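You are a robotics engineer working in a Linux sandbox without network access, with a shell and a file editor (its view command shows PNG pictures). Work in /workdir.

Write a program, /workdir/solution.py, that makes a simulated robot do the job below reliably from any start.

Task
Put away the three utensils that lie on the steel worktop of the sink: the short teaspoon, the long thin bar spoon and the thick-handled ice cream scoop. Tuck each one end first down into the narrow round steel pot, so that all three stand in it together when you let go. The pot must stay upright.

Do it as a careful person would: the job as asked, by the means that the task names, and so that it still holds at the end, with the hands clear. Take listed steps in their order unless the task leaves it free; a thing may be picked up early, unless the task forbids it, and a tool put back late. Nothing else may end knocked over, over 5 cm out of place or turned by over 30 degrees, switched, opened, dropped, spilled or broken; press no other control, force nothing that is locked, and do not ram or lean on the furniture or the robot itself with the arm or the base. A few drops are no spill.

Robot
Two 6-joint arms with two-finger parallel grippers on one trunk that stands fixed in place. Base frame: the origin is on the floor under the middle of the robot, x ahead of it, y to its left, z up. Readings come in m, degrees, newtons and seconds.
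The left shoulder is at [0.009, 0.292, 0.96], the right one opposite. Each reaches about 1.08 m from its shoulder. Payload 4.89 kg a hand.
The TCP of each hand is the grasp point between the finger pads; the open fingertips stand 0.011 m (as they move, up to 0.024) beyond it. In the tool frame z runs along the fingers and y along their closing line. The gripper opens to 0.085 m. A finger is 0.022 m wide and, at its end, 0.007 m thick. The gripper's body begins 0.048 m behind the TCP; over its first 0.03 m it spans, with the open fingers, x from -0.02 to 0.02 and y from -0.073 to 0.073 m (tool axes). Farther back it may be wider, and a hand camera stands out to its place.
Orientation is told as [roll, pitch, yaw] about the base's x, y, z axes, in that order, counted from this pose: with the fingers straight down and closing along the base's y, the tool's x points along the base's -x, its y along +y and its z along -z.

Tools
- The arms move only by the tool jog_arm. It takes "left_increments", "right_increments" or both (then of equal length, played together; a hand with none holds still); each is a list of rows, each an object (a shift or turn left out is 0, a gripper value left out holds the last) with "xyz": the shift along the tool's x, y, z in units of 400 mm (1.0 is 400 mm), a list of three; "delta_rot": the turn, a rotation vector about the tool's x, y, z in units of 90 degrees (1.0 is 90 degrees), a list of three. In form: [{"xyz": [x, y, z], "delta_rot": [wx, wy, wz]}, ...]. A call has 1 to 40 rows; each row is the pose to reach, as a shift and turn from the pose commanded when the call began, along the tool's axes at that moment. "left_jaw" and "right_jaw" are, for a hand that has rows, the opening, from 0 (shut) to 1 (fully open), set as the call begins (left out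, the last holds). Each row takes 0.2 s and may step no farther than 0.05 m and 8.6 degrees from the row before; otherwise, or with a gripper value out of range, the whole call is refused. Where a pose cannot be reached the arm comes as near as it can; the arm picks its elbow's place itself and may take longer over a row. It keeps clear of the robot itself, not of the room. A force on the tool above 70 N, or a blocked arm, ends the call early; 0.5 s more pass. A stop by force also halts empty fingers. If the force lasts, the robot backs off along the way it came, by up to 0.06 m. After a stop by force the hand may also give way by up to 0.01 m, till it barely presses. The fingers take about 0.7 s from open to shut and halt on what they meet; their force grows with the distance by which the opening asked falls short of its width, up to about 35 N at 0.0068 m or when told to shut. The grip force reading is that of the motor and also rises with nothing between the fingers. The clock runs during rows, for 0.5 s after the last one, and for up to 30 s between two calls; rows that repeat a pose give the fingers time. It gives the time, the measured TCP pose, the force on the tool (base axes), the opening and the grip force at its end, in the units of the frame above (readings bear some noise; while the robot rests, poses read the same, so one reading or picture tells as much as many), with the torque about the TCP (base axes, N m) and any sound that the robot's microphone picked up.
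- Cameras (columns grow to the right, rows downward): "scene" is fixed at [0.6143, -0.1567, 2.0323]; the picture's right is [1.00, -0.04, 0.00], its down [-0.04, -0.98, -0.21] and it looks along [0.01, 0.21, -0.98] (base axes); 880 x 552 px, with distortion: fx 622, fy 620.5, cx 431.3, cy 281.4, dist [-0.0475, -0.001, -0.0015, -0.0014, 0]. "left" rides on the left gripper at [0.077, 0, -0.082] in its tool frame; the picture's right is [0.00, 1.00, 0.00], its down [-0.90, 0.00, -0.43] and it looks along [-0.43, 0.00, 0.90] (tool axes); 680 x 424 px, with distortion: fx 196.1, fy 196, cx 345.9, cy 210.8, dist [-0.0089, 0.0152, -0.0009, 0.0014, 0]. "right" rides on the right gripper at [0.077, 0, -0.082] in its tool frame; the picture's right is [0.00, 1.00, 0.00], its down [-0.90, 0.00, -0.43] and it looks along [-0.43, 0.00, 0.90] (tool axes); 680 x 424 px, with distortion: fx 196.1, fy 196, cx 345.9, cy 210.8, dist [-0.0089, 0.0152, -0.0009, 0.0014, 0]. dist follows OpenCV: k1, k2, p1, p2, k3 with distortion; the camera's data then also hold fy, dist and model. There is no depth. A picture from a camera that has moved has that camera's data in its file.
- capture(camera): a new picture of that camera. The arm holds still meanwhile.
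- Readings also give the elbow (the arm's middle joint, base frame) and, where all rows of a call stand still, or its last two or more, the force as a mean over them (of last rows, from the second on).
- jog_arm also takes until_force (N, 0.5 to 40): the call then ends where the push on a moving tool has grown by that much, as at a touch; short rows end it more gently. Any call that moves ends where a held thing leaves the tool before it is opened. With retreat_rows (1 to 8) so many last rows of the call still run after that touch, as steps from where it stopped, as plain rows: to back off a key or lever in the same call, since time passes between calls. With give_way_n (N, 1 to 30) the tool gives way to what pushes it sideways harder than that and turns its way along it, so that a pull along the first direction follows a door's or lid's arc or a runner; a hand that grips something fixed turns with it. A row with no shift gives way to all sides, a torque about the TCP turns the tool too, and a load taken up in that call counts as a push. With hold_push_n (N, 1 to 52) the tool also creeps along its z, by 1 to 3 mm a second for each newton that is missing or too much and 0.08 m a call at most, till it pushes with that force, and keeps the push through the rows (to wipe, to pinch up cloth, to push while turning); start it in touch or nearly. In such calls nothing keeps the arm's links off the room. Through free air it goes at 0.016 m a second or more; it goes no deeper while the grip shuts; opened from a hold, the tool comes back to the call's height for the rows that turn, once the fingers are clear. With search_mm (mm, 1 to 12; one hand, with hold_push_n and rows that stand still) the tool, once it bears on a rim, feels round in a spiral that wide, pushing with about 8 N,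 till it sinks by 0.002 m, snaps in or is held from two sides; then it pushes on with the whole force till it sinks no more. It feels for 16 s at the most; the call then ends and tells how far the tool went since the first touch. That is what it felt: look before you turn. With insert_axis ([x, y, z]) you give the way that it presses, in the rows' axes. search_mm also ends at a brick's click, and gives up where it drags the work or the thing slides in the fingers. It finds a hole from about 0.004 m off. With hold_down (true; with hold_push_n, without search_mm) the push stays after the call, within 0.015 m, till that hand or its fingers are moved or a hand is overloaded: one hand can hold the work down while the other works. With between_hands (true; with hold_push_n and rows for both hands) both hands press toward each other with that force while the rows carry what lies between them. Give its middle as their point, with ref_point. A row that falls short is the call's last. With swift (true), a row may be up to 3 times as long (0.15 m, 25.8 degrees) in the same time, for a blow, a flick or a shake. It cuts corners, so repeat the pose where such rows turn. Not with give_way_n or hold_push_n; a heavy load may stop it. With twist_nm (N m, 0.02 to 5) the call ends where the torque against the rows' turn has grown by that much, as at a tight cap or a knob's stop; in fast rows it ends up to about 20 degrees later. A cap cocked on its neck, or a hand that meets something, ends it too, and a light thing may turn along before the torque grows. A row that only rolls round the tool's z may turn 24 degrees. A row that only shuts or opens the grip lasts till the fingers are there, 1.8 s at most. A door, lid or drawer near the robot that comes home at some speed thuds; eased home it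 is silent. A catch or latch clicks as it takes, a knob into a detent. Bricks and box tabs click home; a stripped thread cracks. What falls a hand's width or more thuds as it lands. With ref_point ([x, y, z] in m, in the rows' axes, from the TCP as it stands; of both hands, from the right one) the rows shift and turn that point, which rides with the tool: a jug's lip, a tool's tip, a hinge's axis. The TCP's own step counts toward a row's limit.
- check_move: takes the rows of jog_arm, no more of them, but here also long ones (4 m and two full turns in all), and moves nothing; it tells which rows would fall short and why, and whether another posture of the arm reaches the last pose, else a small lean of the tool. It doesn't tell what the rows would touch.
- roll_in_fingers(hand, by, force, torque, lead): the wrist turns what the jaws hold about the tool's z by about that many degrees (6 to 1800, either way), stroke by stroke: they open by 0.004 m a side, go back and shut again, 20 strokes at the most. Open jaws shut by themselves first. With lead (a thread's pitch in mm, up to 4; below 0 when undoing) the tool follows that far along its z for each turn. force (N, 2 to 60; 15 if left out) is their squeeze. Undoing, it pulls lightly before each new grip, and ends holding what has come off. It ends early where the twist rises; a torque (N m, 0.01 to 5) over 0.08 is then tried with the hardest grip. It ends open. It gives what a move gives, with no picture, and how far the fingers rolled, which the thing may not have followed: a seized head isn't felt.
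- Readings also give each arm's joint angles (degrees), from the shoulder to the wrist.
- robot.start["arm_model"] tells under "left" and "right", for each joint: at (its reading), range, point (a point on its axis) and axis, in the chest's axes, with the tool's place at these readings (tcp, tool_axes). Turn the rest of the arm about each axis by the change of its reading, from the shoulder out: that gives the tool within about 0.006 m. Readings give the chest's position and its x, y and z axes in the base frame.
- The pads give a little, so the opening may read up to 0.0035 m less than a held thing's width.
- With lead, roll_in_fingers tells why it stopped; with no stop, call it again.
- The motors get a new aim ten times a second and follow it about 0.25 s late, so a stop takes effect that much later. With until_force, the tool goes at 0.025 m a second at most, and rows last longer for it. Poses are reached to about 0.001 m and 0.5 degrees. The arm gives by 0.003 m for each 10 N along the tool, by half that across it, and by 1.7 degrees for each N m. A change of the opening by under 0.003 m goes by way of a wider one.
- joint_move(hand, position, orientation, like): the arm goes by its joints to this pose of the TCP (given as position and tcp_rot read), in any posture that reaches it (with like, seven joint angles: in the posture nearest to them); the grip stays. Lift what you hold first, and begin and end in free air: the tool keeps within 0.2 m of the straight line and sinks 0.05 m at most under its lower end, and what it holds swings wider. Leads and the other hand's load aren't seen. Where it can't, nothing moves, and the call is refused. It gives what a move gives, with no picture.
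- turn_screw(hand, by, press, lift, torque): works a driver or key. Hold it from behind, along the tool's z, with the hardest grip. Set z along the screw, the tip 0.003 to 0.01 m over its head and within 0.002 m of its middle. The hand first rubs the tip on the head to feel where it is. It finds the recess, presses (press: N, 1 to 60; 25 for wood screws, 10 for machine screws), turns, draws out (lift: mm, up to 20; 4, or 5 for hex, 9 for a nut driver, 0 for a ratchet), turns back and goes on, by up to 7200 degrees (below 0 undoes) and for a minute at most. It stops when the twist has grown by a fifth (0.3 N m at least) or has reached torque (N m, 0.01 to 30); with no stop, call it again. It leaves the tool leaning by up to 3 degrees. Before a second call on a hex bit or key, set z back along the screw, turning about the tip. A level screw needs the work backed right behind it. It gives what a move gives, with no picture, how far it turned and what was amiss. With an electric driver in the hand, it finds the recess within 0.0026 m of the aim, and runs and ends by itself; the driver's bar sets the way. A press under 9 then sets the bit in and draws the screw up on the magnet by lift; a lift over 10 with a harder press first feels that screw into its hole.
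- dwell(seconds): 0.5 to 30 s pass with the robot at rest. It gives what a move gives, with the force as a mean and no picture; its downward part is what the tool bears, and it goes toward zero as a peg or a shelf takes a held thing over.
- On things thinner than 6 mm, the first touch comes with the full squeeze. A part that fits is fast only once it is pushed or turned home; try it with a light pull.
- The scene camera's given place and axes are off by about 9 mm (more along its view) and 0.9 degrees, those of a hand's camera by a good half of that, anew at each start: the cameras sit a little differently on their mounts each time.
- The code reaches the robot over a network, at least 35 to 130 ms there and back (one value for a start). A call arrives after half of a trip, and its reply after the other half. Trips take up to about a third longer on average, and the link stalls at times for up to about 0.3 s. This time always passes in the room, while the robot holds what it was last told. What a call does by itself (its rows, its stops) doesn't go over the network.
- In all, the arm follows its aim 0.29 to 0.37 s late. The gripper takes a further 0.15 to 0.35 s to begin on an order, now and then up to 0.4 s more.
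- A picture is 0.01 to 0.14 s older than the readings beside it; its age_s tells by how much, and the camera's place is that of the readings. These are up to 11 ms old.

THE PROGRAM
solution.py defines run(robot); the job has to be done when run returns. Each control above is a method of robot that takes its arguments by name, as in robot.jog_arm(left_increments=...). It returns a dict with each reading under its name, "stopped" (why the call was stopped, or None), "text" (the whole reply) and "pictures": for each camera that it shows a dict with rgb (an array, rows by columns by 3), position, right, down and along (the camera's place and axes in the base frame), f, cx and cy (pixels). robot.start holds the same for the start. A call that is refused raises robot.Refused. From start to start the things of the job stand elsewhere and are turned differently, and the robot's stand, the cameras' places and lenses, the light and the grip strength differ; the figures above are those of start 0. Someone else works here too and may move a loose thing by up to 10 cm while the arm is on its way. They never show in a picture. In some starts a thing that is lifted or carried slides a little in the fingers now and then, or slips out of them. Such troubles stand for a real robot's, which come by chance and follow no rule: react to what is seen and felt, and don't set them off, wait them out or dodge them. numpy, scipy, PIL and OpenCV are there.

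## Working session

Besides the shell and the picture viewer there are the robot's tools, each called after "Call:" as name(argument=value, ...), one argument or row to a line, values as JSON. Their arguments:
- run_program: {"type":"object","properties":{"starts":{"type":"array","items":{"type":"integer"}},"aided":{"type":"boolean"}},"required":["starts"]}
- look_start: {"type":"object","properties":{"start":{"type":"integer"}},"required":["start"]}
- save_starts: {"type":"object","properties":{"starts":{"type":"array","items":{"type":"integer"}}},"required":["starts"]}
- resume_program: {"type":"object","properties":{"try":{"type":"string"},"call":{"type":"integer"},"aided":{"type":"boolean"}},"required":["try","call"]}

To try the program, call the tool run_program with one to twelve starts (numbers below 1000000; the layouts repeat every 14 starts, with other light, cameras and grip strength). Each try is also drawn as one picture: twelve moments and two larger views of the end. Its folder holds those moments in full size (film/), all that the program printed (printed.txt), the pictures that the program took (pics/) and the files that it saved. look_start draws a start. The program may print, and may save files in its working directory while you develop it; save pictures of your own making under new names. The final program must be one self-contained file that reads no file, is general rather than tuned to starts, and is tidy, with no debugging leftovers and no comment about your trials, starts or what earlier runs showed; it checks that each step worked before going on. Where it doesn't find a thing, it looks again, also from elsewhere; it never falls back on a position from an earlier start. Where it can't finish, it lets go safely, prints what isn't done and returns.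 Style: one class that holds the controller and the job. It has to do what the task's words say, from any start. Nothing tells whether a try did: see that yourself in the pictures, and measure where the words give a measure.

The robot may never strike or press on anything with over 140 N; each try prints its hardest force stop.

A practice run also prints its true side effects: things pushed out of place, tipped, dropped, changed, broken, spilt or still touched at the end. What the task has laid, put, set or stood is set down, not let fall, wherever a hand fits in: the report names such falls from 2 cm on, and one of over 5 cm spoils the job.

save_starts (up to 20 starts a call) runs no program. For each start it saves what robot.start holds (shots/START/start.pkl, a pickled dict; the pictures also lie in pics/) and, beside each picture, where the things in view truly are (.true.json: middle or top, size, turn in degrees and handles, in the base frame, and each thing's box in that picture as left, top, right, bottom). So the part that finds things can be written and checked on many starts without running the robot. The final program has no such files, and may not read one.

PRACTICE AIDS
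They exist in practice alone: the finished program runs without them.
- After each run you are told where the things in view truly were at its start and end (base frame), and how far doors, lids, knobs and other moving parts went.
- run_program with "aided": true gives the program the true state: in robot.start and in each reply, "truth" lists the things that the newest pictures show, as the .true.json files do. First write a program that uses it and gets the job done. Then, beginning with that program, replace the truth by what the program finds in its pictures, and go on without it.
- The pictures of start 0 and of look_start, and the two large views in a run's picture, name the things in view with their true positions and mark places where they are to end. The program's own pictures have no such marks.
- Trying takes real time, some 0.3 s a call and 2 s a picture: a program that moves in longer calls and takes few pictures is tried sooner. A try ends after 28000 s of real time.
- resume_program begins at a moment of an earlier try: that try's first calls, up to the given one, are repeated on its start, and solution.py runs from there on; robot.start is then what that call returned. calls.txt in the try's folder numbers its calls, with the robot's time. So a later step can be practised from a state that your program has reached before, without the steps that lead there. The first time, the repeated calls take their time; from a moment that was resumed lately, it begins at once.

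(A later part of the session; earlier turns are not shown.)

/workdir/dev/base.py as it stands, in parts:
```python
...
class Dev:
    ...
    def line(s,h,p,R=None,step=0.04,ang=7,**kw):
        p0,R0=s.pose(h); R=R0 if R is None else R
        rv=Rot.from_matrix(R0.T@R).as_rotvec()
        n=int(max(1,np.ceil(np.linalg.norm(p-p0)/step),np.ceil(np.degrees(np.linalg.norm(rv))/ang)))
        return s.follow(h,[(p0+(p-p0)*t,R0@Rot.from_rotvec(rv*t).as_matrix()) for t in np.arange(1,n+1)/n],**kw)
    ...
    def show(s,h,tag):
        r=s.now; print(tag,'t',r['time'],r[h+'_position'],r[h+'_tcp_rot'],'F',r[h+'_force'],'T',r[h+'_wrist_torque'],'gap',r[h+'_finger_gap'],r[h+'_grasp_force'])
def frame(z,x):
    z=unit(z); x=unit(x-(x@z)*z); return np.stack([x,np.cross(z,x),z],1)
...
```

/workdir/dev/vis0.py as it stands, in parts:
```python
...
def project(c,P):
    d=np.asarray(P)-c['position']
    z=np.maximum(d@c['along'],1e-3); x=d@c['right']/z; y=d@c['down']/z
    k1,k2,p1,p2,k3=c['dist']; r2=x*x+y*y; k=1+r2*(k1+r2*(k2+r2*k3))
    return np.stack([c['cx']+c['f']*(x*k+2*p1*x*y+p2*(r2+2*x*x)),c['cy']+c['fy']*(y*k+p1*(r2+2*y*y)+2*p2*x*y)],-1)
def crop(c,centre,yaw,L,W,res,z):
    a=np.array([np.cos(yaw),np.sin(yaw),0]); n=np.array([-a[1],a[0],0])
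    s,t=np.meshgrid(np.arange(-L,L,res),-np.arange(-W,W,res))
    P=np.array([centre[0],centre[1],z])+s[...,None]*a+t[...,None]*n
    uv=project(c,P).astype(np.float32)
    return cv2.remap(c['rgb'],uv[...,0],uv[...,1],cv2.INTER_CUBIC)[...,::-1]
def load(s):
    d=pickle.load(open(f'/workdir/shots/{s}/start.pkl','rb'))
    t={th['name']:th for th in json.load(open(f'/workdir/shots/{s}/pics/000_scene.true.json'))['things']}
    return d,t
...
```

View /workdir/m0.png

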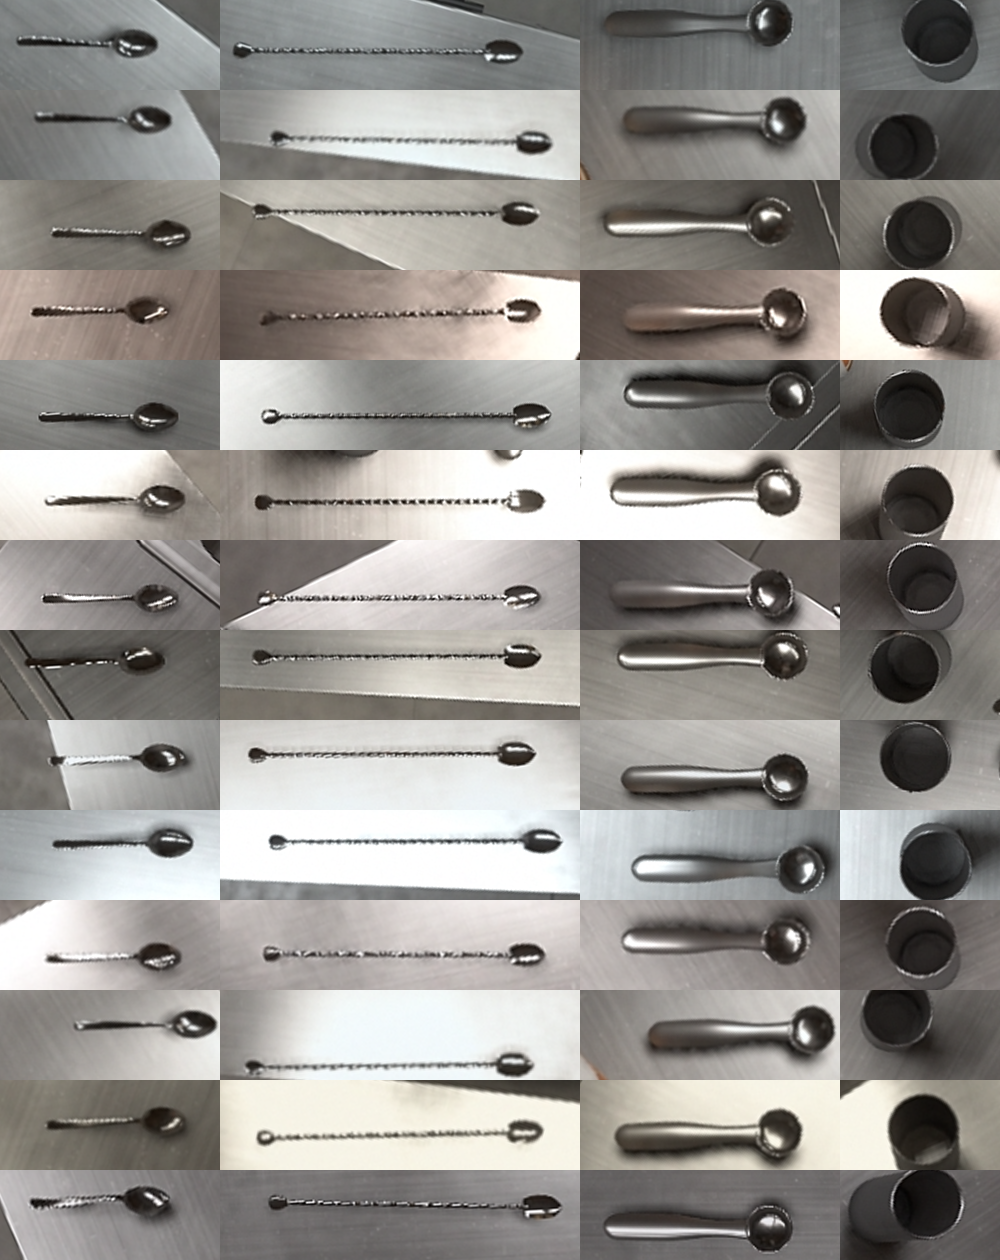

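```bash
cd /workdir; cat > dev/t1.py <<'E'
import sys; sys.path.insert(0,'dev')
from vis0 import *
out=[]
for f,n,z in (('runs/003_start5/00_topteaspoon_left.pkl','teaspoon',.919),('runs/004_start5/03_after_left.pkl','teaspoon',.919),('runs/003_start5/06_topbar_left.pkl','bar spoon',.914),('runs/003_start5/12_hover_left.pkl','ice cream scoop',.925),('runs/002_start5/01_bar_left.pkl','ice cream scoop',.925)):
    d=pickle.load(open(f,'rb')); t=d['truth'][n]
    im=np.ascontiguousarray(crop(d['pic'],t['centre'],np.radians(t['yaw']),0.16,0.03,0.0002,z))[:300,:1600]
    for k in range(0,1600,50): cv2.line(im,(k,0),(k,6 if k%250!=50 else 14),(0,255,0))
    for k in range(0,300,50): cv2.line(im,(0,k),(8,k),(0,255,0))
    out.append(im)
out.pop(1)
cv2.imwrite('m0.png',np.vstack(out))
E
python3 dev/t1.py
```

```text
(no output)
```

View /workdir/m0.png

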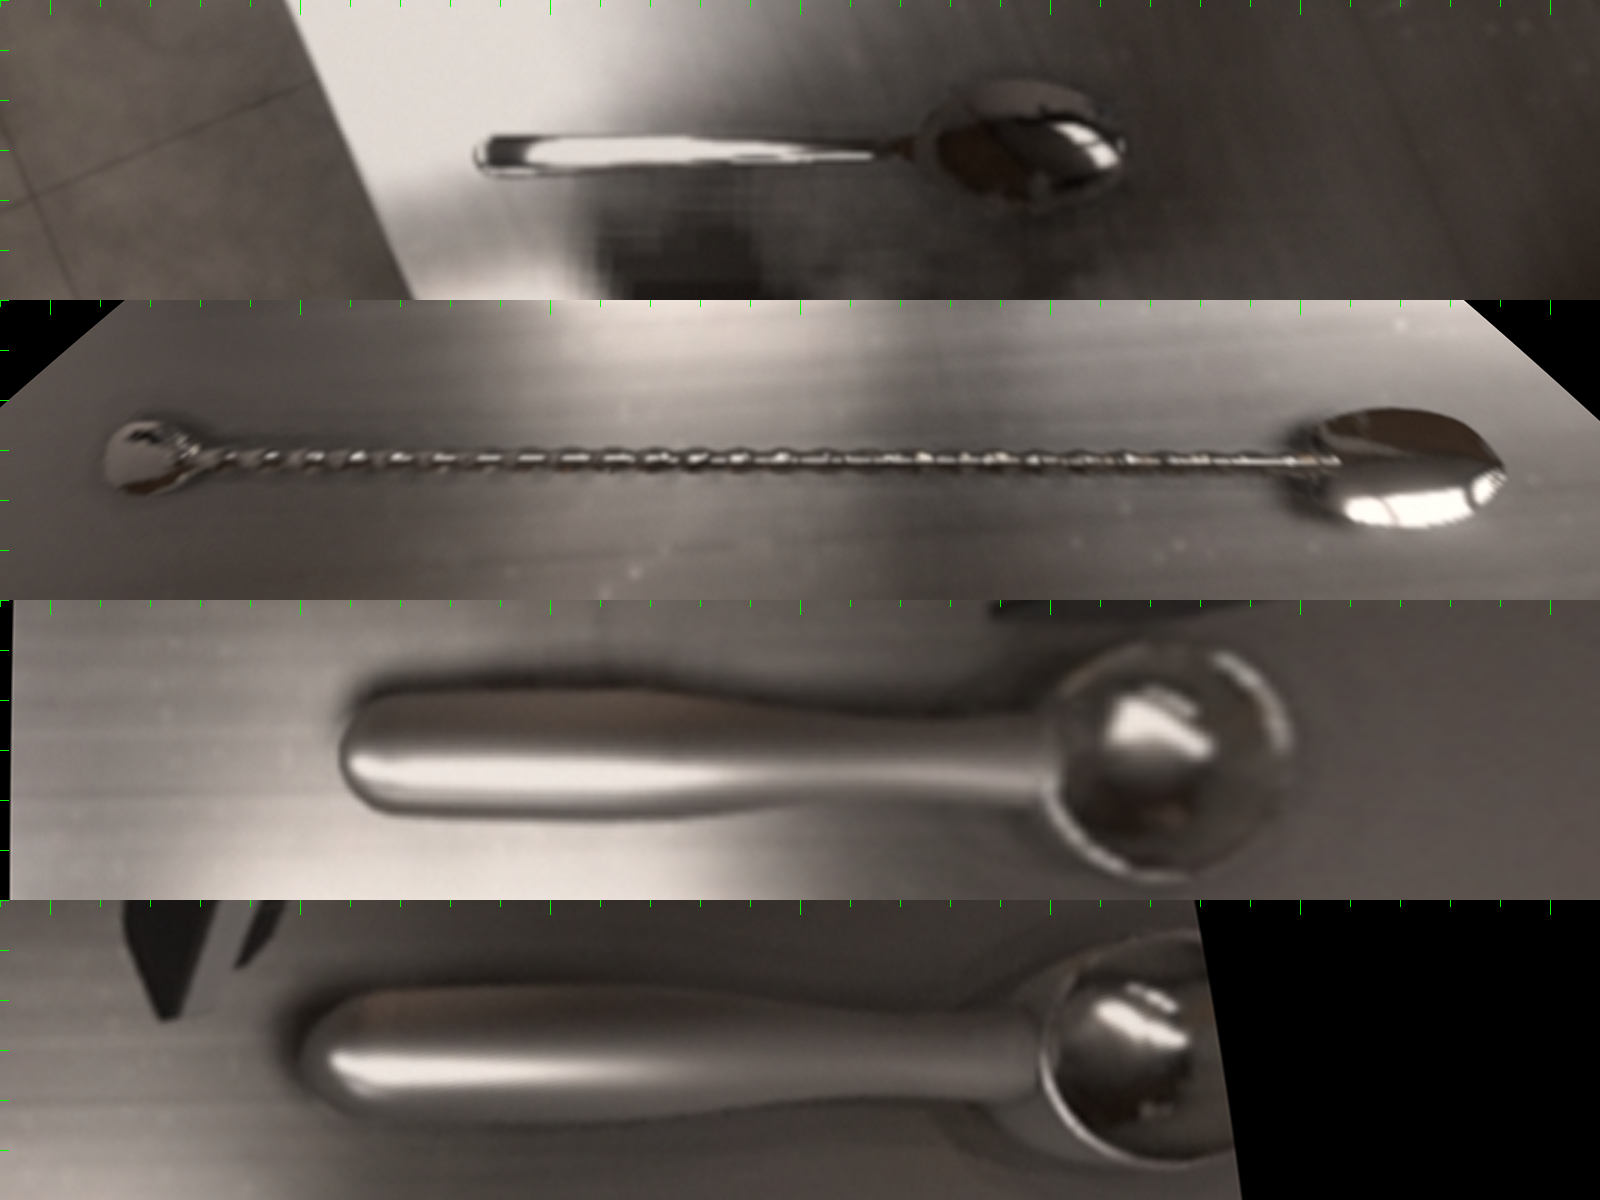

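```bash
cd /workdir; cat > dev/t2.py <<'E'
import sys; sys.path.insert(0,'dev')
from vis0 import *
d=pickle.load(open('runs/003_start5/06_topbar_left.pkl','rb')); c=dict(d['pic'])
al=np.array([-0.4302,0,0.9027]); c.update(position=np.array([0.077,0,-0.0815]),right=np.array([0,1.,0]),down=np.array([-al[2],0,al[0]]),along=al)
k=4
im=cv2.resize(np.clip(255*(c['rgb'][230:424,170:520,::-1]/160.)**0.6,0,255).astype(np.uint8),None,fx=k,fy=k,interpolation=cv2.INTER_CUBIC)
for sg in (1,-1):
  for x in (-.011,.011):
    for y in (.0426,.0496):
        for z in (.011,-.0265):
            u=(project(c,[x,sg*y,z])-[170,230]+.5)*k; cv2.circle(im,tuple(u.astype(int)),3,(0,255,0) if x>0 else (0,0,255),-1)
cv2.imwrite('m0.png',im)
E
python3 dev/t2.py
```

```text
(no output)
```

View /workdir/m0.png

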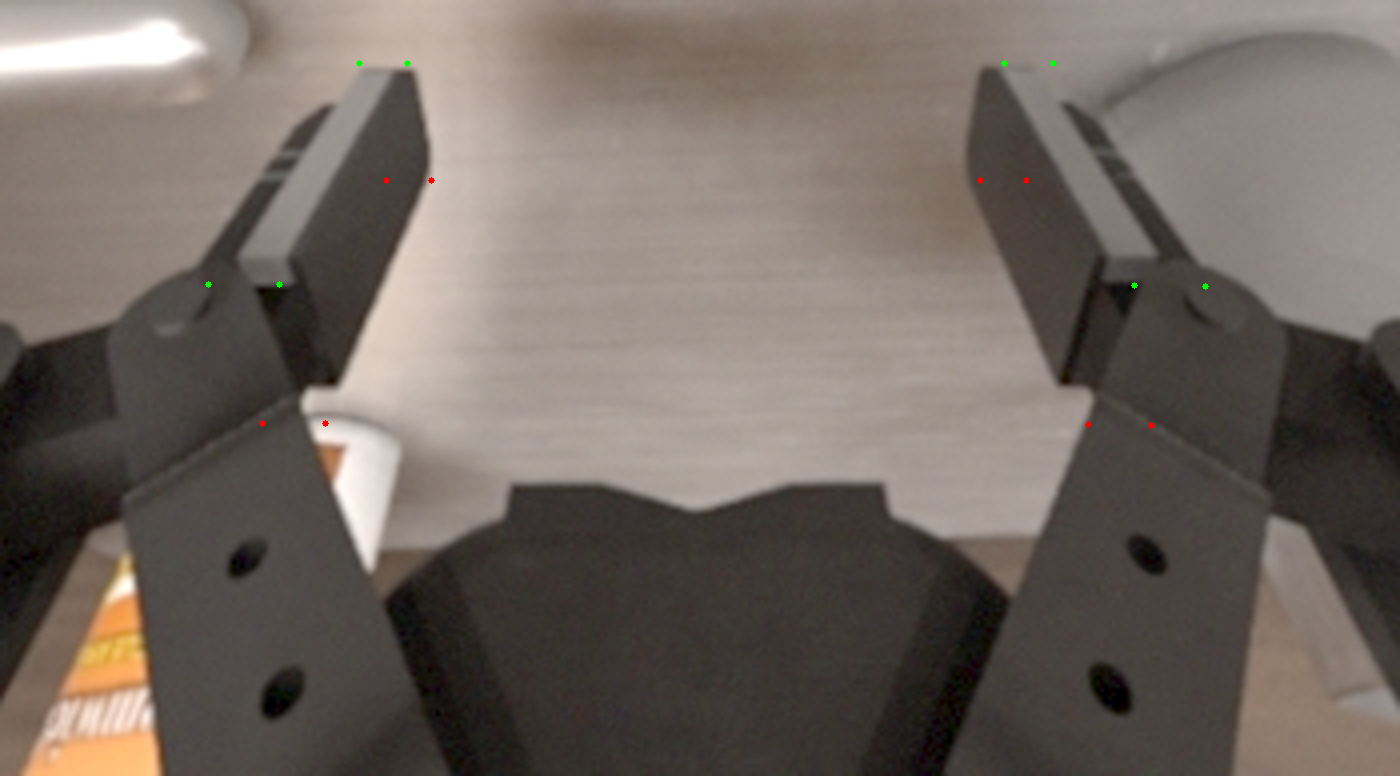

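```bash
cd /workdir; cat > dev/p0_head.py <<'E'
"""Stands a teaspoon, an ice cream scoop and a bar spoon in a steel pot, handle first."""
import itertools
from types import SimpleNamespace as Record

import cv2
import numpy as np
from scipy.ndimage import maximum_filter
from scipy.spatial.transform import Rotation

EX, EY, EZ = np.eye(3)
DEG = np.pi / 180
FINGERS_DOWN = np.diag([-1.0, 1.0, -1.0])
HANDS = ("left", "right")
FULL_GAP = 0.085

WORKTOP = 0.91
POT_RADIUS, POT_BORE, POT_HEIGHT, POT_FLOOR = 0.036, 0.034, 0.1, 0.004


# ---------------------------------------------------------------- geometry
# A pose is a 4 x 4 matrix; the functions here also take stacks of them.

def unit(v):
    return v / np.maximum(np.linalg.norm(v, axis=-1, keepdims=True), 1e-9)


def dot(u, v):
    return (u * v).sum(-1)


def heading(angle):
    angle = np.asarray(angle, float)
    return np.stack([np.cos(angle), np.sin(angle), 0 * angle], -1)


def azimuth(v):
    return np.arctan2(v[..., 1], v[..., 0])


def pose(position=(0, 0, 0), axes=np.eye(3)):
    position, axes = np.asarray(position, float), np.asarray(axes, float)
    T = np.zeros(np.broadcast_shapes(position.shape[:-1], axes.shape[:-2]) + (4, 4))
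    T[..., :3, :3], T[..., :3, 3], T[..., 3, 3] = axes, position, 1
    return T


def turned(vector, about=(0, 0, 0)):
    """The turn by a rotation vector about a point."""
    vector, about = np.asarray(vector, float), np.asarray(about, float)
    R = Rotation.from_rotvec(vector.reshape(-1, 3)).as_matrix().reshape(vector.shape + (3,))
    return pose(about - (R @ about[..., None])[..., 0], R)


def axes_from(x, z):
    """Axes with this x, and z as near to the given one as can be."""
    x, z = np.broadcast_arrays(unit(x), z)
    y = unit(np.cross(z, x))
    return np.stack([x, y, np.cross(x, y)], -1)


def place(T):
    return T[..., :3, 3]


def carry(T, points):
    """Points (n, 3) of the frame T in the frame that T is given in."""
    return points @ np.swapaxes(T[..., :3, :3], -1, -2) + T[..., None, :3, 3]


def flat_distance(p, q):
    return np.linalg.norm((p - q)[..., :2], axis=-1)


def lying(x, y, yaw):
    """The pose of a thing that rests on the worktop."""
    x, y, yaw = np.broadcast_arrays(x, y, yaw)
    return pose(np.stack([x, y, 0 * x + WORKTOP], -1), axes_from(heading(yaw), EZ))


def grid(*values):
    return np.array(list(itertools.product(*values)), float)


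E
cat > dev/p1_shapes.py <<'E'
# ---------------------------------------------------------------- shapes
# A utensil's frame: origin under its middle as it lies, x toward the bowl, z up. An outline is a
# set of short strokes; each end of one is (x, y, z, ahead, aside), the last two being offsets at
# right angles to the line of sight, which give the contour of a round part from any side.

def strokes(corners, step):
    corners = np.array(corners, float)
    flat = corners[:, :3] + np.pad(corners[:, 3:], ((0, 0), (0, 1)))
    run = np.r_[0, np.cumsum(np.linalg.norm(np.diff(flat, axis=0), axis=1))]
    marks = np.linspace(0, run[-1], max(1, round(run[-1] / step)) + 1)
    points = np.stack([np.interp(marks, run, column) for column in corners.T], -1)
    return np.stack([points[:-1], points[1:]], 1)


def mirrored(half):
    return np.concatenate([half, half[:, ::-1] * [1, -1, 1, 1, -1]])


def flat_part(profile_mm, step=0.003):
    """From rows of (x, half width, height)."""
    return mirrored(strokes(np.pad(np.array(profile_mm) / 1000, ((0, 0), (0, 2))), step))


def round_part(profile_mm, height_mm, step=0.003):
    """From rows of (x, radius), beginning with a domed end."""
    x, radius = profile_mm[0]
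    dome = [(x, 0, height_mm, -radius * np.cos(t), radius * np.sin(t)) for t in np.linspace(0, 1.3, 5)]
    return mirrored(strokes(np.array(dome + [(x, 0, height_mm, 0, r) for x, r in profile_mm]) / 1000, step))


def circle(x_mm, radius_mm, height_mm, step=0.003):
    angles = np.linspace(np.pi, 0, 25)
    return flat_part([(x_mm + radius_mm * np.cos(t), radius_mm * np.sin(t), height_mm) for t in angles], step)


def shape(name, parts, weights, balls_mm=None, **more):
    """A thing's outline, in parts that are judged one by one, and balls (x, height, radius) that fill it."""
    thing = Record(name=name, outline=np.concatenate(parts), weights=np.array(weights) / sum(weights),
                   part=np.concatenate([[i] * len(p) for i, p in enumerate(parts)]), **more)
    if balls_mm:
        balls = np.array(balls_mm) / 1000
        x = np.linspace(balls[0, 0], balls[-1, 0], round((balls[-1, 0] - balls[0, 0]) / 0.008) + 1)
        thing.balls = np.stack([x, 0 * x, np.interp(x, balls[:, 0], balls[:, 1])], -1)
        thing.radii = np.interp(x, balls[:, 0], balls[:, 2])
        thing.tip = thing.balls[0] - thing.radii[0] * EX
    return thing


TEASPOON = shape(
    "teaspoon",
    [flat_part([(-70, 0, 2), (-69, 2.8, 2), (-66, 4.3, 2), (-59, 4.5, 2), (-40, 4.1, 4), (-20, 3.1, 7),
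                (0, 2.1, 11), (15, 1.7, 13), (21, 2.2, 13)]),
     flat_part([(23, 3.5, 12), (26, 7.5, 12), (31, 11, 12), (38, 13.6, 12), (45, 14.3, 12), (53, 13.3, 12.3),
                (60, 10.6, 12.6), (66, 6.5, 13), (69, 3, 13), (70, 0, 13)])],
    [1, 1], [(-66, 2, 4), (-20, 6, 3), (18, 12, 3), (32, 9, 10), (45, 9, 13), (62, 11, 8)])
SCOOP = shape(
    "ice cream scoop",
    [round_part([(-83, 12), (-65, 12.9), (-45, 13.2), (-25, 12.8), (-5, 10.8), (10, 9.4), (25, 9), (45, 9)], 13),
     circle(71, 23.7, 25)],
    [1, 1], [(-83, 13, 12), (-40, 13, 13), (15, 13, 9), (42, 13, 9), (71, 16, 25), (79, 18, 18)])
BAR_SPOON = shape(
    "bar spoon",
    [flat_part([(-120, 2.2, 3.5), (103, 2.2, 3.5)], 0.005),
     flat_part([(105, 8, 5), (112, 10.8, 5), (122, 12, 5), (131, 10.5, 5), (139, 6.3, 5), (145, 0, 5)]),
     flat_part([(-145, 0, 3.5), (-144, 4, 3.5), (-141, 6.7, 3.5), (-136, 7.5, 3.5), (-129, 6, 3.5),
                (-122, 2.5, 3.5)])],
    [2, 1.5, 0.7], [(-138, 3.5, 7), (-120, 3.5, 2.5), (100, 3.5, 2.5), (112, 4, 10), (124, 4, 12), (139, 4, 6)])
UTENSILS = (TEASPOON, SCOOP, BAR_SPOON)
POT = shape("pot", [circle(0, 35.3, 100)], [1])


def pad_outline():
    """The edges of the two open finger pads that a hand's camera sees, in the tool frame."""
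    near, far, inner, outer, tip, root = 0.011, -0.011, 0.0426, 0.049, 0.011, -0.0265
    edges = [((near, inner, tip), (near, inner, root)), ((near, outer, tip), (near, outer, root)),
             ((far, inner, tip), (far, inner, root)), ((near, inner, tip), (far, inner, tip)),
             ((near, inner, root), (far, inner, root)), ((near, inner, tip), (near, outer, tip)),
             ((near, inner, root), (near, outer, root))]
    return mirrored(np.concatenate([strokes(np.pad(edge, ((0, 0), (0, 2))), 0.0015) for edge in edges]))


PADS = shape("finger pads", [pad_outline()], [1])


E
cat > dev/p2_vision.py <<'E'
# ---------------------------------------------------------------- vision
# Polished steel has no colour or brightness of its own, so things are found by the directions
# of the edges along their outlines.

def edge_field(rgb, blur):
    """Per pixel the edge's doubled angle as a vector, long on a crisp edge of any contrast."""
    light = cv2.GaussianBlur(np.log(rgb.astype(np.float32).mean(-1) + 20), (0, 0), blur)
    gx, gy = (cv2.Scharr(light, -1, dx, 1 - dx, scale=1 / 32) for dx in (1, 0))
    energy = gx * gx + gy * gy
    scale = 0.5 * energy + 0.7 * cv2.GaussianBlur(energy, (0, 0), 2.5 * blur) + (0.014 / blur) ** 2
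    return np.dstack([gx * gx - gy * gy, 2 * gx * gy]) / scale[..., None]


def make_view(picture):
    axes = np.stack([picture[k] for k in ("right", "down", "along")], -1)
    rgb = np.asarray(picture["rgb"], np.uint8)
    return Record(pose=pose(picture["position"], Rotation.from_matrix(axes).as_matrix()), rgb=rgb,
                  focal=np.array([picture["f"], picture.get("fy", picture["f"])]),
                  centre=np.array([picture["cx"], picture["cy"]]), dist=picture.get("dist", np.zeros(5)),
                  clear=np.ones(rgb.shape[:2], np.float32), edges=edge_field(rgb, 0.8))


def project(view, points):
    d = (points - place(view.pose)) @ view.pose[:3, :3]
    x, y = (np.clip(d[..., i] / np.maximum(d[..., 2], 1e-3), -2, 2) for i in (0, 1))
    k1, k2, p1, p2, k3 = view.dist
    r2 = x * x + y * y
    k = 1 + r2 * (k1 + r2 * (k2 + r2 * k3))
    return view.centre + view.focal * np.stack([x * k + 2 * p1 * x * y + p2 * (r2 + 2 * x * x),
                                                y * k + p1 * (r2 + 2 * y * y) + 2 * p2 * x * y], -1)


def sample(image, pixels):
    """Values at pixels (rows, columns, 2); 0 outside the picture."""
    return cv2.remap(image, pixels.astype(np.float32), None, cv2.INTER_LINEAR)


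def contour(thing, T, eye):
    """The outline's strokes (poses, strokes, 2, 3) of a thing at the poses T, as seen from eye."""
    ends = thing.outline.reshape(-1, 5)
    points = carry(T, ends[:, :3])
    if ends[:, 3:].any():
        sight = unit(points - eye)
        aside = unit(np.cross(T[:, None, :3, 0], sight))
        points = points + ends[:, 3:4] * np.cross(sight, aside) + ends[:, 4:5] * aside
    return points.reshape(len(T), -1, 2, 3)


def doubled(run):
    """What edge_field shows on an edge that runs this way."""
    x, y = np.moveaxis(unit(run), -1, 0)
    return np.stack([y * y - x * x, -2 * x * y], -1)


def match(view, thing, T, edges=None, hidden=None):
    """How well each part's outline shows at each of the poses T, and how much of it is in view."""
    points = contour(thing, T, place(view.pose))
    ends = project(view, points)
    middle = ends.mean(2)
    clear = sample(view.clear, middle)
    if hidden:
        clear = clear * ~hidden(points[:, :, 0])
    found = dot(sample(view.edges if edges is None else edges, middle), doubled(ends[:, :, 1] - ends[:, :, 0]))
    share = np.eye(len(thing.weights))[thing.part]
    share /= share.sum(0)
    return (np.maximum(found, -0.3) * clear) @ share, clear @ share


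def climb(merit, start, spread, rounds=5, draws=150):
    """Seeks the best parameters near start by drawing ever closer around the best so far."""
    rng = np.random.default_rng(0)
    best = mean = np.array(start, float)
    root = np.diag(np.array(spread, float))
    for _ in range(rounds):
        tries = np.vstack([best, mean, mean + rng.standard_normal((draws, len(best))) @ root])
        elite = tries[np.argsort(-merit(tries))[:draws // 10]]
        best, mean = elite[0], elite.mean(0)
        root = np.linalg.cholesky(np.atleast_2d(np.cov(elite.T)) + 0.15 * root.T @ root).T
    return best


def fit(view, thing, poses_of, start, spread, prior=None, hidden=None):
    """Fits the parameters of a pose to the picture, first to blurred edges and then to sharp ones."""
    def merit(edges):
        def of(tries):
            value = match(view, thing, poses_of(tries), edges, hidden)[0] @ thing.weights
            return value if prior is None else value - 0.004 * ((tries / prior) ** 2).sum(1)
        return of

    if not hasattr(view, "soft_edges"):
        view.soft_edges = cv2.GaussianBlur(view.edges, (0, 0), 1.5)
    best = climb(merit(view.soft_edges), start, spread, 4)
    best = climb(merit(view.edges), best, np.array(spread) / 3, 5, 100)
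    T = poses_of(best[None])
    found, seen = (v[0] for v in match(view, thing, T, hidden=hidden))
    return Record(values=best, pose=T[0], seen=seen, parts=found / np.maximum(seen, 0.3),
                  score=(found @ thing.weights) / max(seen @ thing.weights, 0.3))


def top_view(view, centre, reach, height, step):
    """The pixels of a square of the level plane at this height, and the places that they show."""
    x, y = np.meshgrid(*(centre[i] + np.arange(-reach[i], reach[i], step) for i in (0, 1)))
    places = np.dstack([x, y, np.full_like(x, height)])
    return project(view, places), places


def search(view, thing, centre, reach, count=6):
    """The best fits of a thing at rest on the worktop within reach (x, y) of centre, best first."""
    step = 0.002
    size = np.abs(thing.outline[..., 0]).max() + 0.02
    half = int(size / step)
    height = WORKTOP + thing.outline[..., 2].mean()
    pixels, places = top_view(view, centre, np.add(reach, half * step), height, step / 2)
    clear = cv2.erode(sample(view.clear, pixels), np.ones((5, 5)))
    field = edge_field(sample(view.rgb, pixels), 1.1) * clear[..., None]
    field = cv2.GaussianBlur(field, (0, 0), 1.3)[::2, ::2]
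    places = places[::2, ::2][half:-half, half:-half]
    weight = (thing.weights / np.bincount(thing.part))[thing.part]
    yaws = np.zeros(1) if thing is POT else np.linspace(0, 2 * np.pi, int(1300 * size), endpoint=False)
    eye = place(view.pose)
    best, best_yaw = np.full(places.shape[:2], -1.0), np.zeros(places.shape[:2])
    for yaw, points in zip(yaws, contour(thing, lying(centre[0], centre[1], yaws), eye)):
        ends = (eye + (points - eye) * (height - eye[2]) / (points[..., 2:] - eye[2]))[..., :2]
        cell = np.clip(np.rint((ends.mean(1) - centre[:2]) / step).astype(int) + half, 0, 2 * half)
        stencil = np.zeros((2 * half + 1, 2 * half + 1, 2), np.float32)
        np.add.at(stencil, (cell[:, 1], cell[:, 0]), doubled(ends[:, 1] - ends[:, 0]) * weight[:, None])
        answer = cv2.matchTemplate(field, stencil, cv2.TM_CCORR)
        best_yaw[answer > best] = yaw
        best = np.maximum(best, answer)
    peaks = np.argwhere(best == maximum_filter(best, 9))
    peaks = peaks[np.argsort(-best[tuple(peaks.T)])[:count]]
    fits = [fit_lying(view, thing, lying(*places[i, j, :2], best_yaw[i, j]), 0.002) for i, j in peaks]
    return sorted(fits, key=lambda f: -f.rank)


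def fit_lying(view, thing, T, spread):
    found = fit(view, thing, lambda v: lying(*v.T), [*place(T)[:2], azimuth(T[:3, 0])],
                [spread, spread, spread * 7])
    found.rank = np.exp(np.log(np.maximum(found.parts * np.minimum(1, found.seen + 0.4), 0.03)) @ thing.weights)
    return found


E
cat > dev/build.sh <<'E'
#!/bin/sh
cd /workdir/dev; cat p?_*.py > sol.py
E
chmod +x dev/build.sh; dev/build.sh
cat > dev/t3.py <<'E'
import sys,time; sys.path.insert(0,'dev')
from sol import *
from vis0 import load
np.set_printoptions(precision=2,suppress=True,linewidth=200)
N={'pot':'steel spoon pot'}
for s in map(int,sys.argv[1:]):
    d,t=load(s); v=make_view(d['pictures']['scene']); line=f'{s:3d}'; t0=time.time()
    for th in (POT,BAR_SPOON,SCOOP,TEASPOON):
        tr=t[N.get(th.name,th.name)]
        fs=search(v,th,np.array([0.84,0.08,0]),(0.30,0.52),10)
        ok=lambda f:flat_distance(place(f.pose),np.array(tr['centre']))<0.05 and (th is POT or f.pose[:3,0]@heading(tr['yaw']*DEG)>0.98)
        g=[f for f in fs if ok(f)]; b=[f for f in fs if not ok(f)]
        line+=f" | {th.name[:3]} {g[0].rank if g else 0:.2f} {b[0].rank if b else 0:.2f} {place(b[0].pose)[:2] if b else ''}"
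    print(line,f'{time.time()-t0:.1f}',flush=True)
E
python3 dev/t3.py $(seq 0 19)
```

```text
  0 | pot 0.96 0.51 [0.95 0.5 ] | bar 0.72 0.62 [1.03 0.41] | ice 0.84 0.54 [0.81 0.51] | tea 0.94 0.68 [ 0.92 -0.29] 7.8
  1 | pot 0.87 0.97 [0.92 0.57] | bar 0.82 0.63 [0.73 0.57] | ice 0.73 0.55 [0.64 0.07] | tea 0.96 0.69 [ 0.89 -0.07] 7.8
  2 | pot 0.74 0.40 [ 0.99 -0.18] | bar 0.82 0.47 [ 0.64 -0.05] | ice 0.70 0.46 [ 0.81 -0.23] | tea 0.89 0.78 [ 0.84 -0.21] 8.1
  3 | pot 0.99 0.42 [0.74 0.48] | bar 0.72 0.63 [0.67 0.58] | ice 0.67 0.55 [0.68 0.51] | tea 0.90 0.76 [ 0.78 -0.23] 8.4
  4 | pot 0.85 0.41 [0.77 0.52] | bar 0.80 0.61 [ 0.67 -0.44] | ice 0.71 0.56 [0.71 0.57] | tea 0.91 0.73 [0.76 0.31] 8.3
  5 | pot 0.92 0.58 [0.71 0.42] | bar 0.97 0.48 [ 0.8 -0.4] | ice 0.79 0.49 [ 1.08 -0.38] | tea 0.92 0.73 [ 0.73 -0.15] 8.1
  6 | pot 0.91 0.66 [0.83 0.51] | bar 0.85 0.55 [ 1.01 -0.35] | ice 0.87 0.59 [0.74 0.53] | tea 1.01 0.70 [0.74 0.14] 8.1
  7 | pot 0.80 0.65 [0.8  0.53] | bar 0.71 0.46 [1.08 0.47] | ice 0.63 0.48 [0.82 0.5 ] | tea 0.76 0.63 [ 0.71 -0.08] 8.3
  8 | pot 0.95 0.94 [0.93 0.57] | bar 0.89 0.66 [0.75 0.59] | ice 0.72 0.55 [0.76 0.54] | tea 0.72 0.69 [ 0.89 -0.  ] 8.0
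  9 | pot 1.05 0.77 [0.94 0.54] | bar 1.05 0.60 [0.73 0.55] | ice 0.80 0.54 [0.75 0.48] | tea 0.74 0.75 [ 0.87 -0.04] 7.8
 10 | pot 0.99 0.47 [0.82 0.48] | bar 0.84 0.52 [0.57 0.18] | ice 0.90 0.45 [ 0.75 -0.4 ] | tea 1.06 0.71 [ 0.74 -0.09] 7.4
 11 | pot 0.87 0.36 [ 1.02 -0.27] | bar 0.97 0.50 [ 0.85 -0.01] | ice 0.73 0.42 [ 0.67 -0.41] | tea 0.85 0.76 [ 0.82 -0.06] 7.6
 12 | pot 0.94 0.68 [0.88 0.52] | bar 0.75 0.61 [0.71 0.57] | ice 0.68 0.57 [0.73 0.48] | tea 1.02 0.77 [ 0.78 -0.24] 7.4
 13 | pot 0.93 0.46 [0.76 0.52] | bar 0.78 0.68 [ 0.66 -0.44] | ice 0.67 0.55 [0.73 0.56] | tea 0.79 0.68 [0.86 0.04] 7.9
 14 | pot 1.08 0.91 [0.99 0.54] | bar 0.82 0.68 [0.77 0.58] | ice 0.92 0.54 [0.79 0.51] | tea 1.06 0.75 [ 0.91 -0.28] 7.5
 15 | pot 0.95 0.98 [0.93 0.6 ] | bar 0.85 0.62 [0.69 0.6 ] | ice 0.81 0.54 [0.62 0.09] | tea 0.99 0.69 [0.63 0.06] 7.4
 16 | pot 0.74 0.39 [ 0.99 -0.3 ] | bar 0.84 0.50 [ 0.84 -0.38] | ice 0.68 0.42 [ 1.03 -0.27] | tea 0.90 0.76 [ 0.82 -0.23] 7.2
 17 | pot 1.02 1.12 [0.92 0.54] | bar 0.94 0.66 [0.68 0.59] | ice 0.74 0.54 [0.7  0.51] | tea 0.73 0.71 [ 0.79 -0.23] 7.2
 18 | pot 0.90 0.41 [ 1.04 -0.07] | bar 0.68 0.62 [ 0.64 -0.44] | ice 0.74 0.48 [ 0.62 -0.38] | tea 0.98 0.69 [ 0.71 -0.21] 7.5
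 19 | pot 0.89 0.57 [0.84 0.49] | bar 0.00 0.64 [0.96 0.44] | ice 0.74 0.55 [0.69 0.54] | tea 0.72 0.73 [ 0.72 -0.12] 7.3
```

```bash
cd /workdir; python3 - <<'E'
import re
s=open('dev/p2_vision.py').read()
i=s.index('def search(')
s=s[:i]+'''def fit_lying(view, thing, T, spread):
    """Fits a thing at rest on the worktop near the pose T. Its height takes up the camera's error."""
    def poses_of(v):
        return pose(v[:, 3:] * EZ) @ lying(*(v[:, :3] + [*place(T)[:2], azimuth(T[:3, 0])]).T)

    slack = 0.012 * np.linalg.norm(place(view.pose) - place(T))
    found = fit(view, thing, poses_of, np.zeros(4), [spread, spread, spread * 7, slack], [1, 1, 9, slack])
    if thing is POT:
        found.pose[:3, :3] = np.eye(3)
    return found


def search(view, thing, centre, reach, count=6):
    """The best fits of a thing at rest on the worktop within reach (x, y) of centre, best first.

    Its bowl (the pot's rim) is sought all over a top view; the handle is then tried all round each find.
    """
    step, half = 0.002, 20
    bowl = Record(outline=thing.outline[thing.part == 0])
    middle = bowl.outline[..., :3].mean((0, 1))
    height, eye = WORKTOP + middle[2], place(view.pose)
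    pixels, places = top_view(view, centre, np.add(reach, half * step + middle[0]), height, step / 2)
    clear = cv2.erode(sample(view.clear, pixels), np.ones((5, 5)))
    field = edge_field(sample(view.rgb, pixels), 1.1) * clear[..., None]
    field = cv2.GaussianBlur(field, (0, 0), 1.3)[::2, ::2]
    places = places[::2, ::2][half:-half, half:-half]
    answers = []
    for yaw in np.arange(0, 360, 360 if thing in (POT, SCOOP) else 20) * DEG:
        ends = (bowl.outline[..., :3] - middle) @ turned(yaw * EZ)[:2, :3].T
        cell = np.rint(ends.mean(1) / step).astype(int) + half
        stencil = np.zeros((2 * half + 1, 2 * half + 1, 2), np.float32)
        np.add.at(stencil, (cell[:, 1], cell[:, 0]), doubled(ends[:, 1] - ends[:, 0]))
        answers.append(cv2.matchTemplate(field, stencil, cv2.TM_CCORR))
    answer = np.max(answers, 0)
    peaks = np.argwhere(answer == maximum_filter(answer, 5))
    yaws = np.arange(0, 360, 360 if thing is POT else 1.5) * DEG
    guesses = []
    for i, j in peaks[np.argsort(-answer[tuple(peaks.T)])[:5 * count]]:
        T = lying(*places[i, j, :2], yaws) @ pose(-middle[0] * EX)
        merit = joint_merit(thing, match(view, thing, T, view.soft_edges)[0])
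        if np.all(np.abs(place(T[merit.argmax()]) - centre)[:2] < reach):
            guesses.append((merit.max(), T[merit.argmax()]))
    guesses.sort(key=lambda guess: -guess[0])
    return sorted((fit_lying(view, thing, T, 0.002) for _, T in guesses[:count]), key=lambda f: -f.score)


'''
s=s.replace('''    if not hasattr(view, "soft_edges"):
        view.soft_edges = cv2.GaussianBlur(view.edges, (0, 0), 1.5)
''','')
s=s.replace('''    rgb = np.asarray(picture["rgb"], np.uint8)
''','''    rgb = np.asarray(picture["rgb"], np.uint8)
    edges = edge_field(rgb, 0.8)
''').replace("clear=np.ones(rgb.shape[:2], np.float32), edges=edge_field(rgb, 0.8))","clear=np.ones(rgb.shape[:2], np.float32), edges=edges, soft_edges=cv2.GaussianBlur(edges, (0, 0), 1.5))")
s=s.replace('''    return Record(values=best, pose=T[0], seen=seen, parts=found / np.maximum(seen, 0.3),
                  score=(found @ thing.weights) / max(seen @ thing.weights, 0.3))
''','''    clutter, around = (v[0] for v in match(view, thing.halo, T, hidden=hidden))
    parts = found / np.maximum(seen, 0.3) - np.maximum(clutter, 0) / np.maximum(around, 0.3)
    return Record(values=best, pose=T[0], seen=seen, parts=parts,
                  score=joint_merit(thing, parts * np.minimum(1, seen + 0.4)))
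''')
s=s.replace('''def climb(''','''def joint_merit(thing, parts):
    """A mean over the parts that is low where any one of them is missing."""
    return np.exp(np.log(np.maximum(parts, 0.03)) @ thing.weights)


def climb(''')
open('dev/p2_vision.py','w').write(s)
s=open('dev/p1_shapes.py').read()
s=s.replace('''def shape(name, parts, weights, balls_mm=None, **more):
    """A thing's outline, in parts that are judged one by one, and balls (x, height, radius) that fill it."""
''','''def widened(outline, by):
    run = unit(np.diff(outline[..., :2] + outline[..., 3:], axis=1))
    return outline + by * np.pad(run[..., ::-1] * [-1, 1], ((0, 0), (0, 0), (3, 0)))


def shape(name, parts, weights, balls_mm=None, halo=(0.006, 0.009, 0.012, 0.015)):
    """A thing's outline, in parts that are judged one by one, the halo around it where no such edges
    should run, and balls (x, height, radius) that fill it."""
''').replace('''enumerate(parts)]), **more)
''','''enumerate(parts)]))
    thing.halo = Record(outline=np.concatenate([widened(thing.outline, by) for by in halo]),
                        weights=thing.weights, part=np.tile(thing.part, len(halo)))
''')
a='''flat_part([(-70, 0, 2), (-69, 2.8, 2), (-66, 4.3, 2), (-59, 4.5, 2), (-40, 4.1, 4), (-20, 3.1, 7),
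                (0, 2.1, 11), (15, 1.7, 13), (21, 2.2, 13)])'''
b='''flat_part([(23, 3.5, 12), (26, 7.5, 12), (31, 11, 12), (38, 13.6, 12), (45, 14.3, 12), (53, 13.3, 12.3),
                (60, 10.6, 12.6), (66, 6.5, 13), (69, 3, 13), (70, 0, 13)])'''
def swap(s,a,b): return s.replace(a,'@@').replace(b,a).replace('@@',b)
s=swap(s,a,b)
s=swap(s,"round_part([(-83, 12), (-65, 12.9), (-45, 13.2), (-25, 12.8), (-5, 10.8), (10, 9.4), (25, 9), (45, 9)], 13)","circle(71, 23.7, 25)")
s=swap(s,"flat_part([(-120, 2.2, 3.5), (103, 2.2, 3.5)], 0.005)","flat_part([(105, 8, 5), (112, 10.8, 5), (122, 12, 5), (131, 10.5, 5), (139, 6.3, 5), (145, 0, 5)])")
s=s.replace("[2, 1.5, 0.7]","[1.5, 2, 0.7]")
s=s.replace('POT = shape("pot", [circle(0, 35.3, 100)], [1])','POT = shape("pot", [circle(0, 35.3, 100)], [1], halo=(-0.017, -0.014, -0.011, -0.008, -0.005, 0.005, 0.008))')
open('dev/p1_shapes.py','w').write(s)
s=open('dev/p2_vision.py').read()
s=s.replace("thing in (POT, SCOOP)","thing is POT or thing is SCOOP").replace("    height, eye = WORKTOP + middle[2], place(view.pose)\n","    height = WORKTOP + middle[2]\n")
open('dev/p2_vision.py','w').write(s)
E
sed -i 's/\.rank/.score/g' dev/t3.py; dev/build.sh; python3 dev/t3.py $(seq 0 19)
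```

```text
  0 | pot 0.94 0.42 [ 1.09 -0.24] | bar 0.69 0.44 [0.69 0.39] | ice 0.80 0.40 [ 0.57 -0.36] | tea 0.87 0.50 [ 0.68 -0.08] 3.7
  1 | pot 0.76 0.69 [0.93 0.58] | bar 0.80 0.45 [0.63 0.04] | ice 0.49 0.46 [0.64 0.07] | tea 0.97 0.35 [0.74 0.55] 3.6
  2 | pot 0.88 0.32 [ 0.99 -0.19] | bar 0.79 0.42 [ 0.64 -0.05] | ice 0.60 0.33 [ 1.06 -0.24] | tea 0.79 0.63 [ 0.72 -0.07] 3.5
  3 | pot 0.99 0.33 [0.74 0.48] | bar 0.69 0.32 [ 1.05 -0.4 ] | ice 0.42 0.43 [0.68 0.51] | tea 0.88 0.51 [ 0.78 -0.23] 3.5
  4 | pot 0.87 0.41 [0.77 0.52] | bar 0.76 0.23 [ 0.79 -0.25] | ice 0.60 0.42 [0.71 0.57] | tea 0.77 0.69 [0.76 0.31] 3.6
  5 | pot 1.03 0.36 [0.71 0.42] | bar 0.99 0.26 [ 0.72 -0.13] | ice 0.64 0.40 [0.67 0.07] | tea 0.88 0.70 [0.66 0.09] 3.6
  6 | pot 0.99 0.48 [0.83 0.51] | bar 0.87 0.32 [ 1.11 -0.23] | ice 0.68 0.39 [0.74 0.53] | tea 0.90 0.40 [0.74 0.14] 3.6
  7 | pot 0.80 0.54 [0.98 0.53] | bar 0.68 0.31 [ 1.11 -0.02] | ice 0.51 0.38 [0.82 0.5 ] | tea 0.69 0.48 [ 1.11 -0.  ] 3.5
  8 | pot 1.04 0.57 [0.93 0.57] | bar 0.86 0.18 [0.89 0.1 ] | ice 0.54 0.38 [0.96 0.4 ] | tea 0.00 0.36 [ 0.89 -0.  ] 3.5
  9 | pot 0.93 0.48 [0.94 0.54] | bar 1.02 0.30 [0.74 0.57] | ice 0.62 0.38 [0.75 0.48] | tea 0.00 0.45 [ 0.87 -0.03] 3.6
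 10 | pot 0.83 0.24 [ 1.05 -0.03] | bar 1.00 0.34 [ 1.08 -0.16] | ice 0.77 0.37 [0.83 0.21] | tea 0.97 0.73 [ 0.74 -0.1 ] 3.5
 11 | pot 0.97 0.33 [ 1.02 -0.27] | bar 0.89 0.42 [0.63 0.26] | ice 0.62 0.35 [ 1.08 -0.25] | tea 0.79 0.60 [0.65 0.13] 3.6
 12 | pot 0.88 0.42 [0.89 0.52] | bar 0.74 0.25 [0.71 0.6 ] | ice 0.59 0.38 [0.72 0.46] | tea 0.99 0.51 [ 0.78 -0.24] 3.6
 13 | pot 0.86 0.31 [0.97 0.51] | bar 0.77 0.33 [0.64 0.18] | ice 0.44 0.39 [0.73 0.56] | tea 0.78 0.70 [0.72 0.1 ] 3.7
 14 | pot 1.01 0.63 [0.99 0.53] | bar 0.85 0.48 [ 0.77 -0.16] | ice 0.89 0.32 [0.79 0.52] | tea 1.02 0.64 [0.72 0.03] 3.5
 15 | pot 0.83 0.65 [0.93 0.6 ] | bar 0.79 0.52 [0.6  0.32] | ice 0.61 0.47 [0.62 0.09] | tea 0.97 0.36 [0.7  0.58] 3.7
 16 | pot 0.74 0.35 [ 0.99 -0.29] | bar 0.81 0.45 [0.62 0.18] | ice 0.58 0.33 [ 1.04 -0.27] | tea 0.84 0.73 [ 0.7  -0.08] 3.7
 17 | pot 0.98 0.74 [0.92 0.55] | bar 0.93 0.43 [ 0.59 -0.14] | ice 0.56 0.43 [0.7  0.51] | tea 0.63 0.42 [ 0.79 -0.23] 3.6
 18 | pot 1.02 0.29 [ 0.56 -0.04] | bar 0.00 0.35 [ 0.64 -0.44] | ice 0.49 0.36 [0.86 0.15] | tea 0.86 0.65 [0.75 0.32] 3.7
 19 | pot 0.95 0.39 [ 1.   -0.17] | bar 0.69 0.47 [1.02 0.45] | ice 0.67 0.36 [0.69 0.54] | tea 0.59 0.44 [ 0.72 -0.12] 3.6
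```

```bash
cd /workdir; cat > dev/t4.py <<'E'
import sys,time; sys.path.insert(0,'dev')
from sol import *
from vis0 import load
np.set_printoptions(precision=2,suppress=True,linewidth=200)
def draw(v,th,T,k=5,R=60):
    e=project(v,contour(th,T[None],place(v.pose)))[0]; c=e.mean((0,1)).astype(int)
    M=np.array([[k,0,-(c[0]-R)*k],[0,k,-(c[1]-R)*k]],float)
    im=cv2.warpAffine(v.rgb[...,::-1],M,(2*R*k,2*R*k),flags=cv2.INTER_CUBIC)
    for a in e.mean(1): cv2.circle(im,tuple(np.rint(M@[*a,1]).astype(int)),1,(0,255,0),-1)
    return im
if __name__=='__main__':
  ims=[]
  for s,th in ((8,TEASPOON),(9,TEASPOON),(18,BAR_SPOON),(3,SCOOP),(13,SCOOP),(1,SCOOP)):
    d,t=load(s); v=make_view(d['pictures']['scene']); tr=t[th.name]
    fs=search(v,th,np.array(tr['centre']),(0.05,0.05),10); f=fs[0]
    print(s,f.score,f.parts,match(v,th,f.pose[None])[0],f.values*1000,place(f.pose)-tr['centre'],azimuth(f.pose[:3,0])/DEG-tr['yaw'])
    ims.append(cv2.resize(draw(v,th,f.pose,3,90) if th is BAR_SPOON else draw(v,th,f.pose,5,54),(450,450)))
  cv2.imwrite('m0.png',np.vstack([np.hstack(ims[:3]),np.hstack(ims[3:])]))
E
python3 dev/t4.py
```

```text
8 0.5908437837082329 [0.51 0.69] [[0.64 0.83]] [-1.45 -2.47 -1.46  8.77] [0.02 0.   0.  ] 0.9163148509177859
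9 0.7225137468817071 [0.97 0.54] [[1.   0.55]] [ -0.81  -0.   -20.39   4.18] [ 0.01  0.   -0.  ] -0.6685175155785199
18 0.7303733961494492 [0.51 0.89 0.88] [[0.61 0.91 0.88]] [ 1.44  2.16 42.55 20.49] [-0.    0.01  0.02] -1.0620965714132495
3 0.41390961632044654 [0.31 0.55] [[0.54 0.83]] [-0.97 -0.98 -2.83 -4.51] [ 0.    0.01 -0.02] -2.6619673985723438
13 0.43737053885131644 [0.49 0.39] [[0.67 0.69]] [-1.02  2.11  5.12  6.87] [ 0.01  0.01 -0.01] -0.7067603740577084
1 0.4870220601574932 [0.64 0.37] [[0.76 0.72]] [ 1.42 -0.23 16.8  -8.89] [-0.01 -0.01 -0.02] -0.037339451435229876
```

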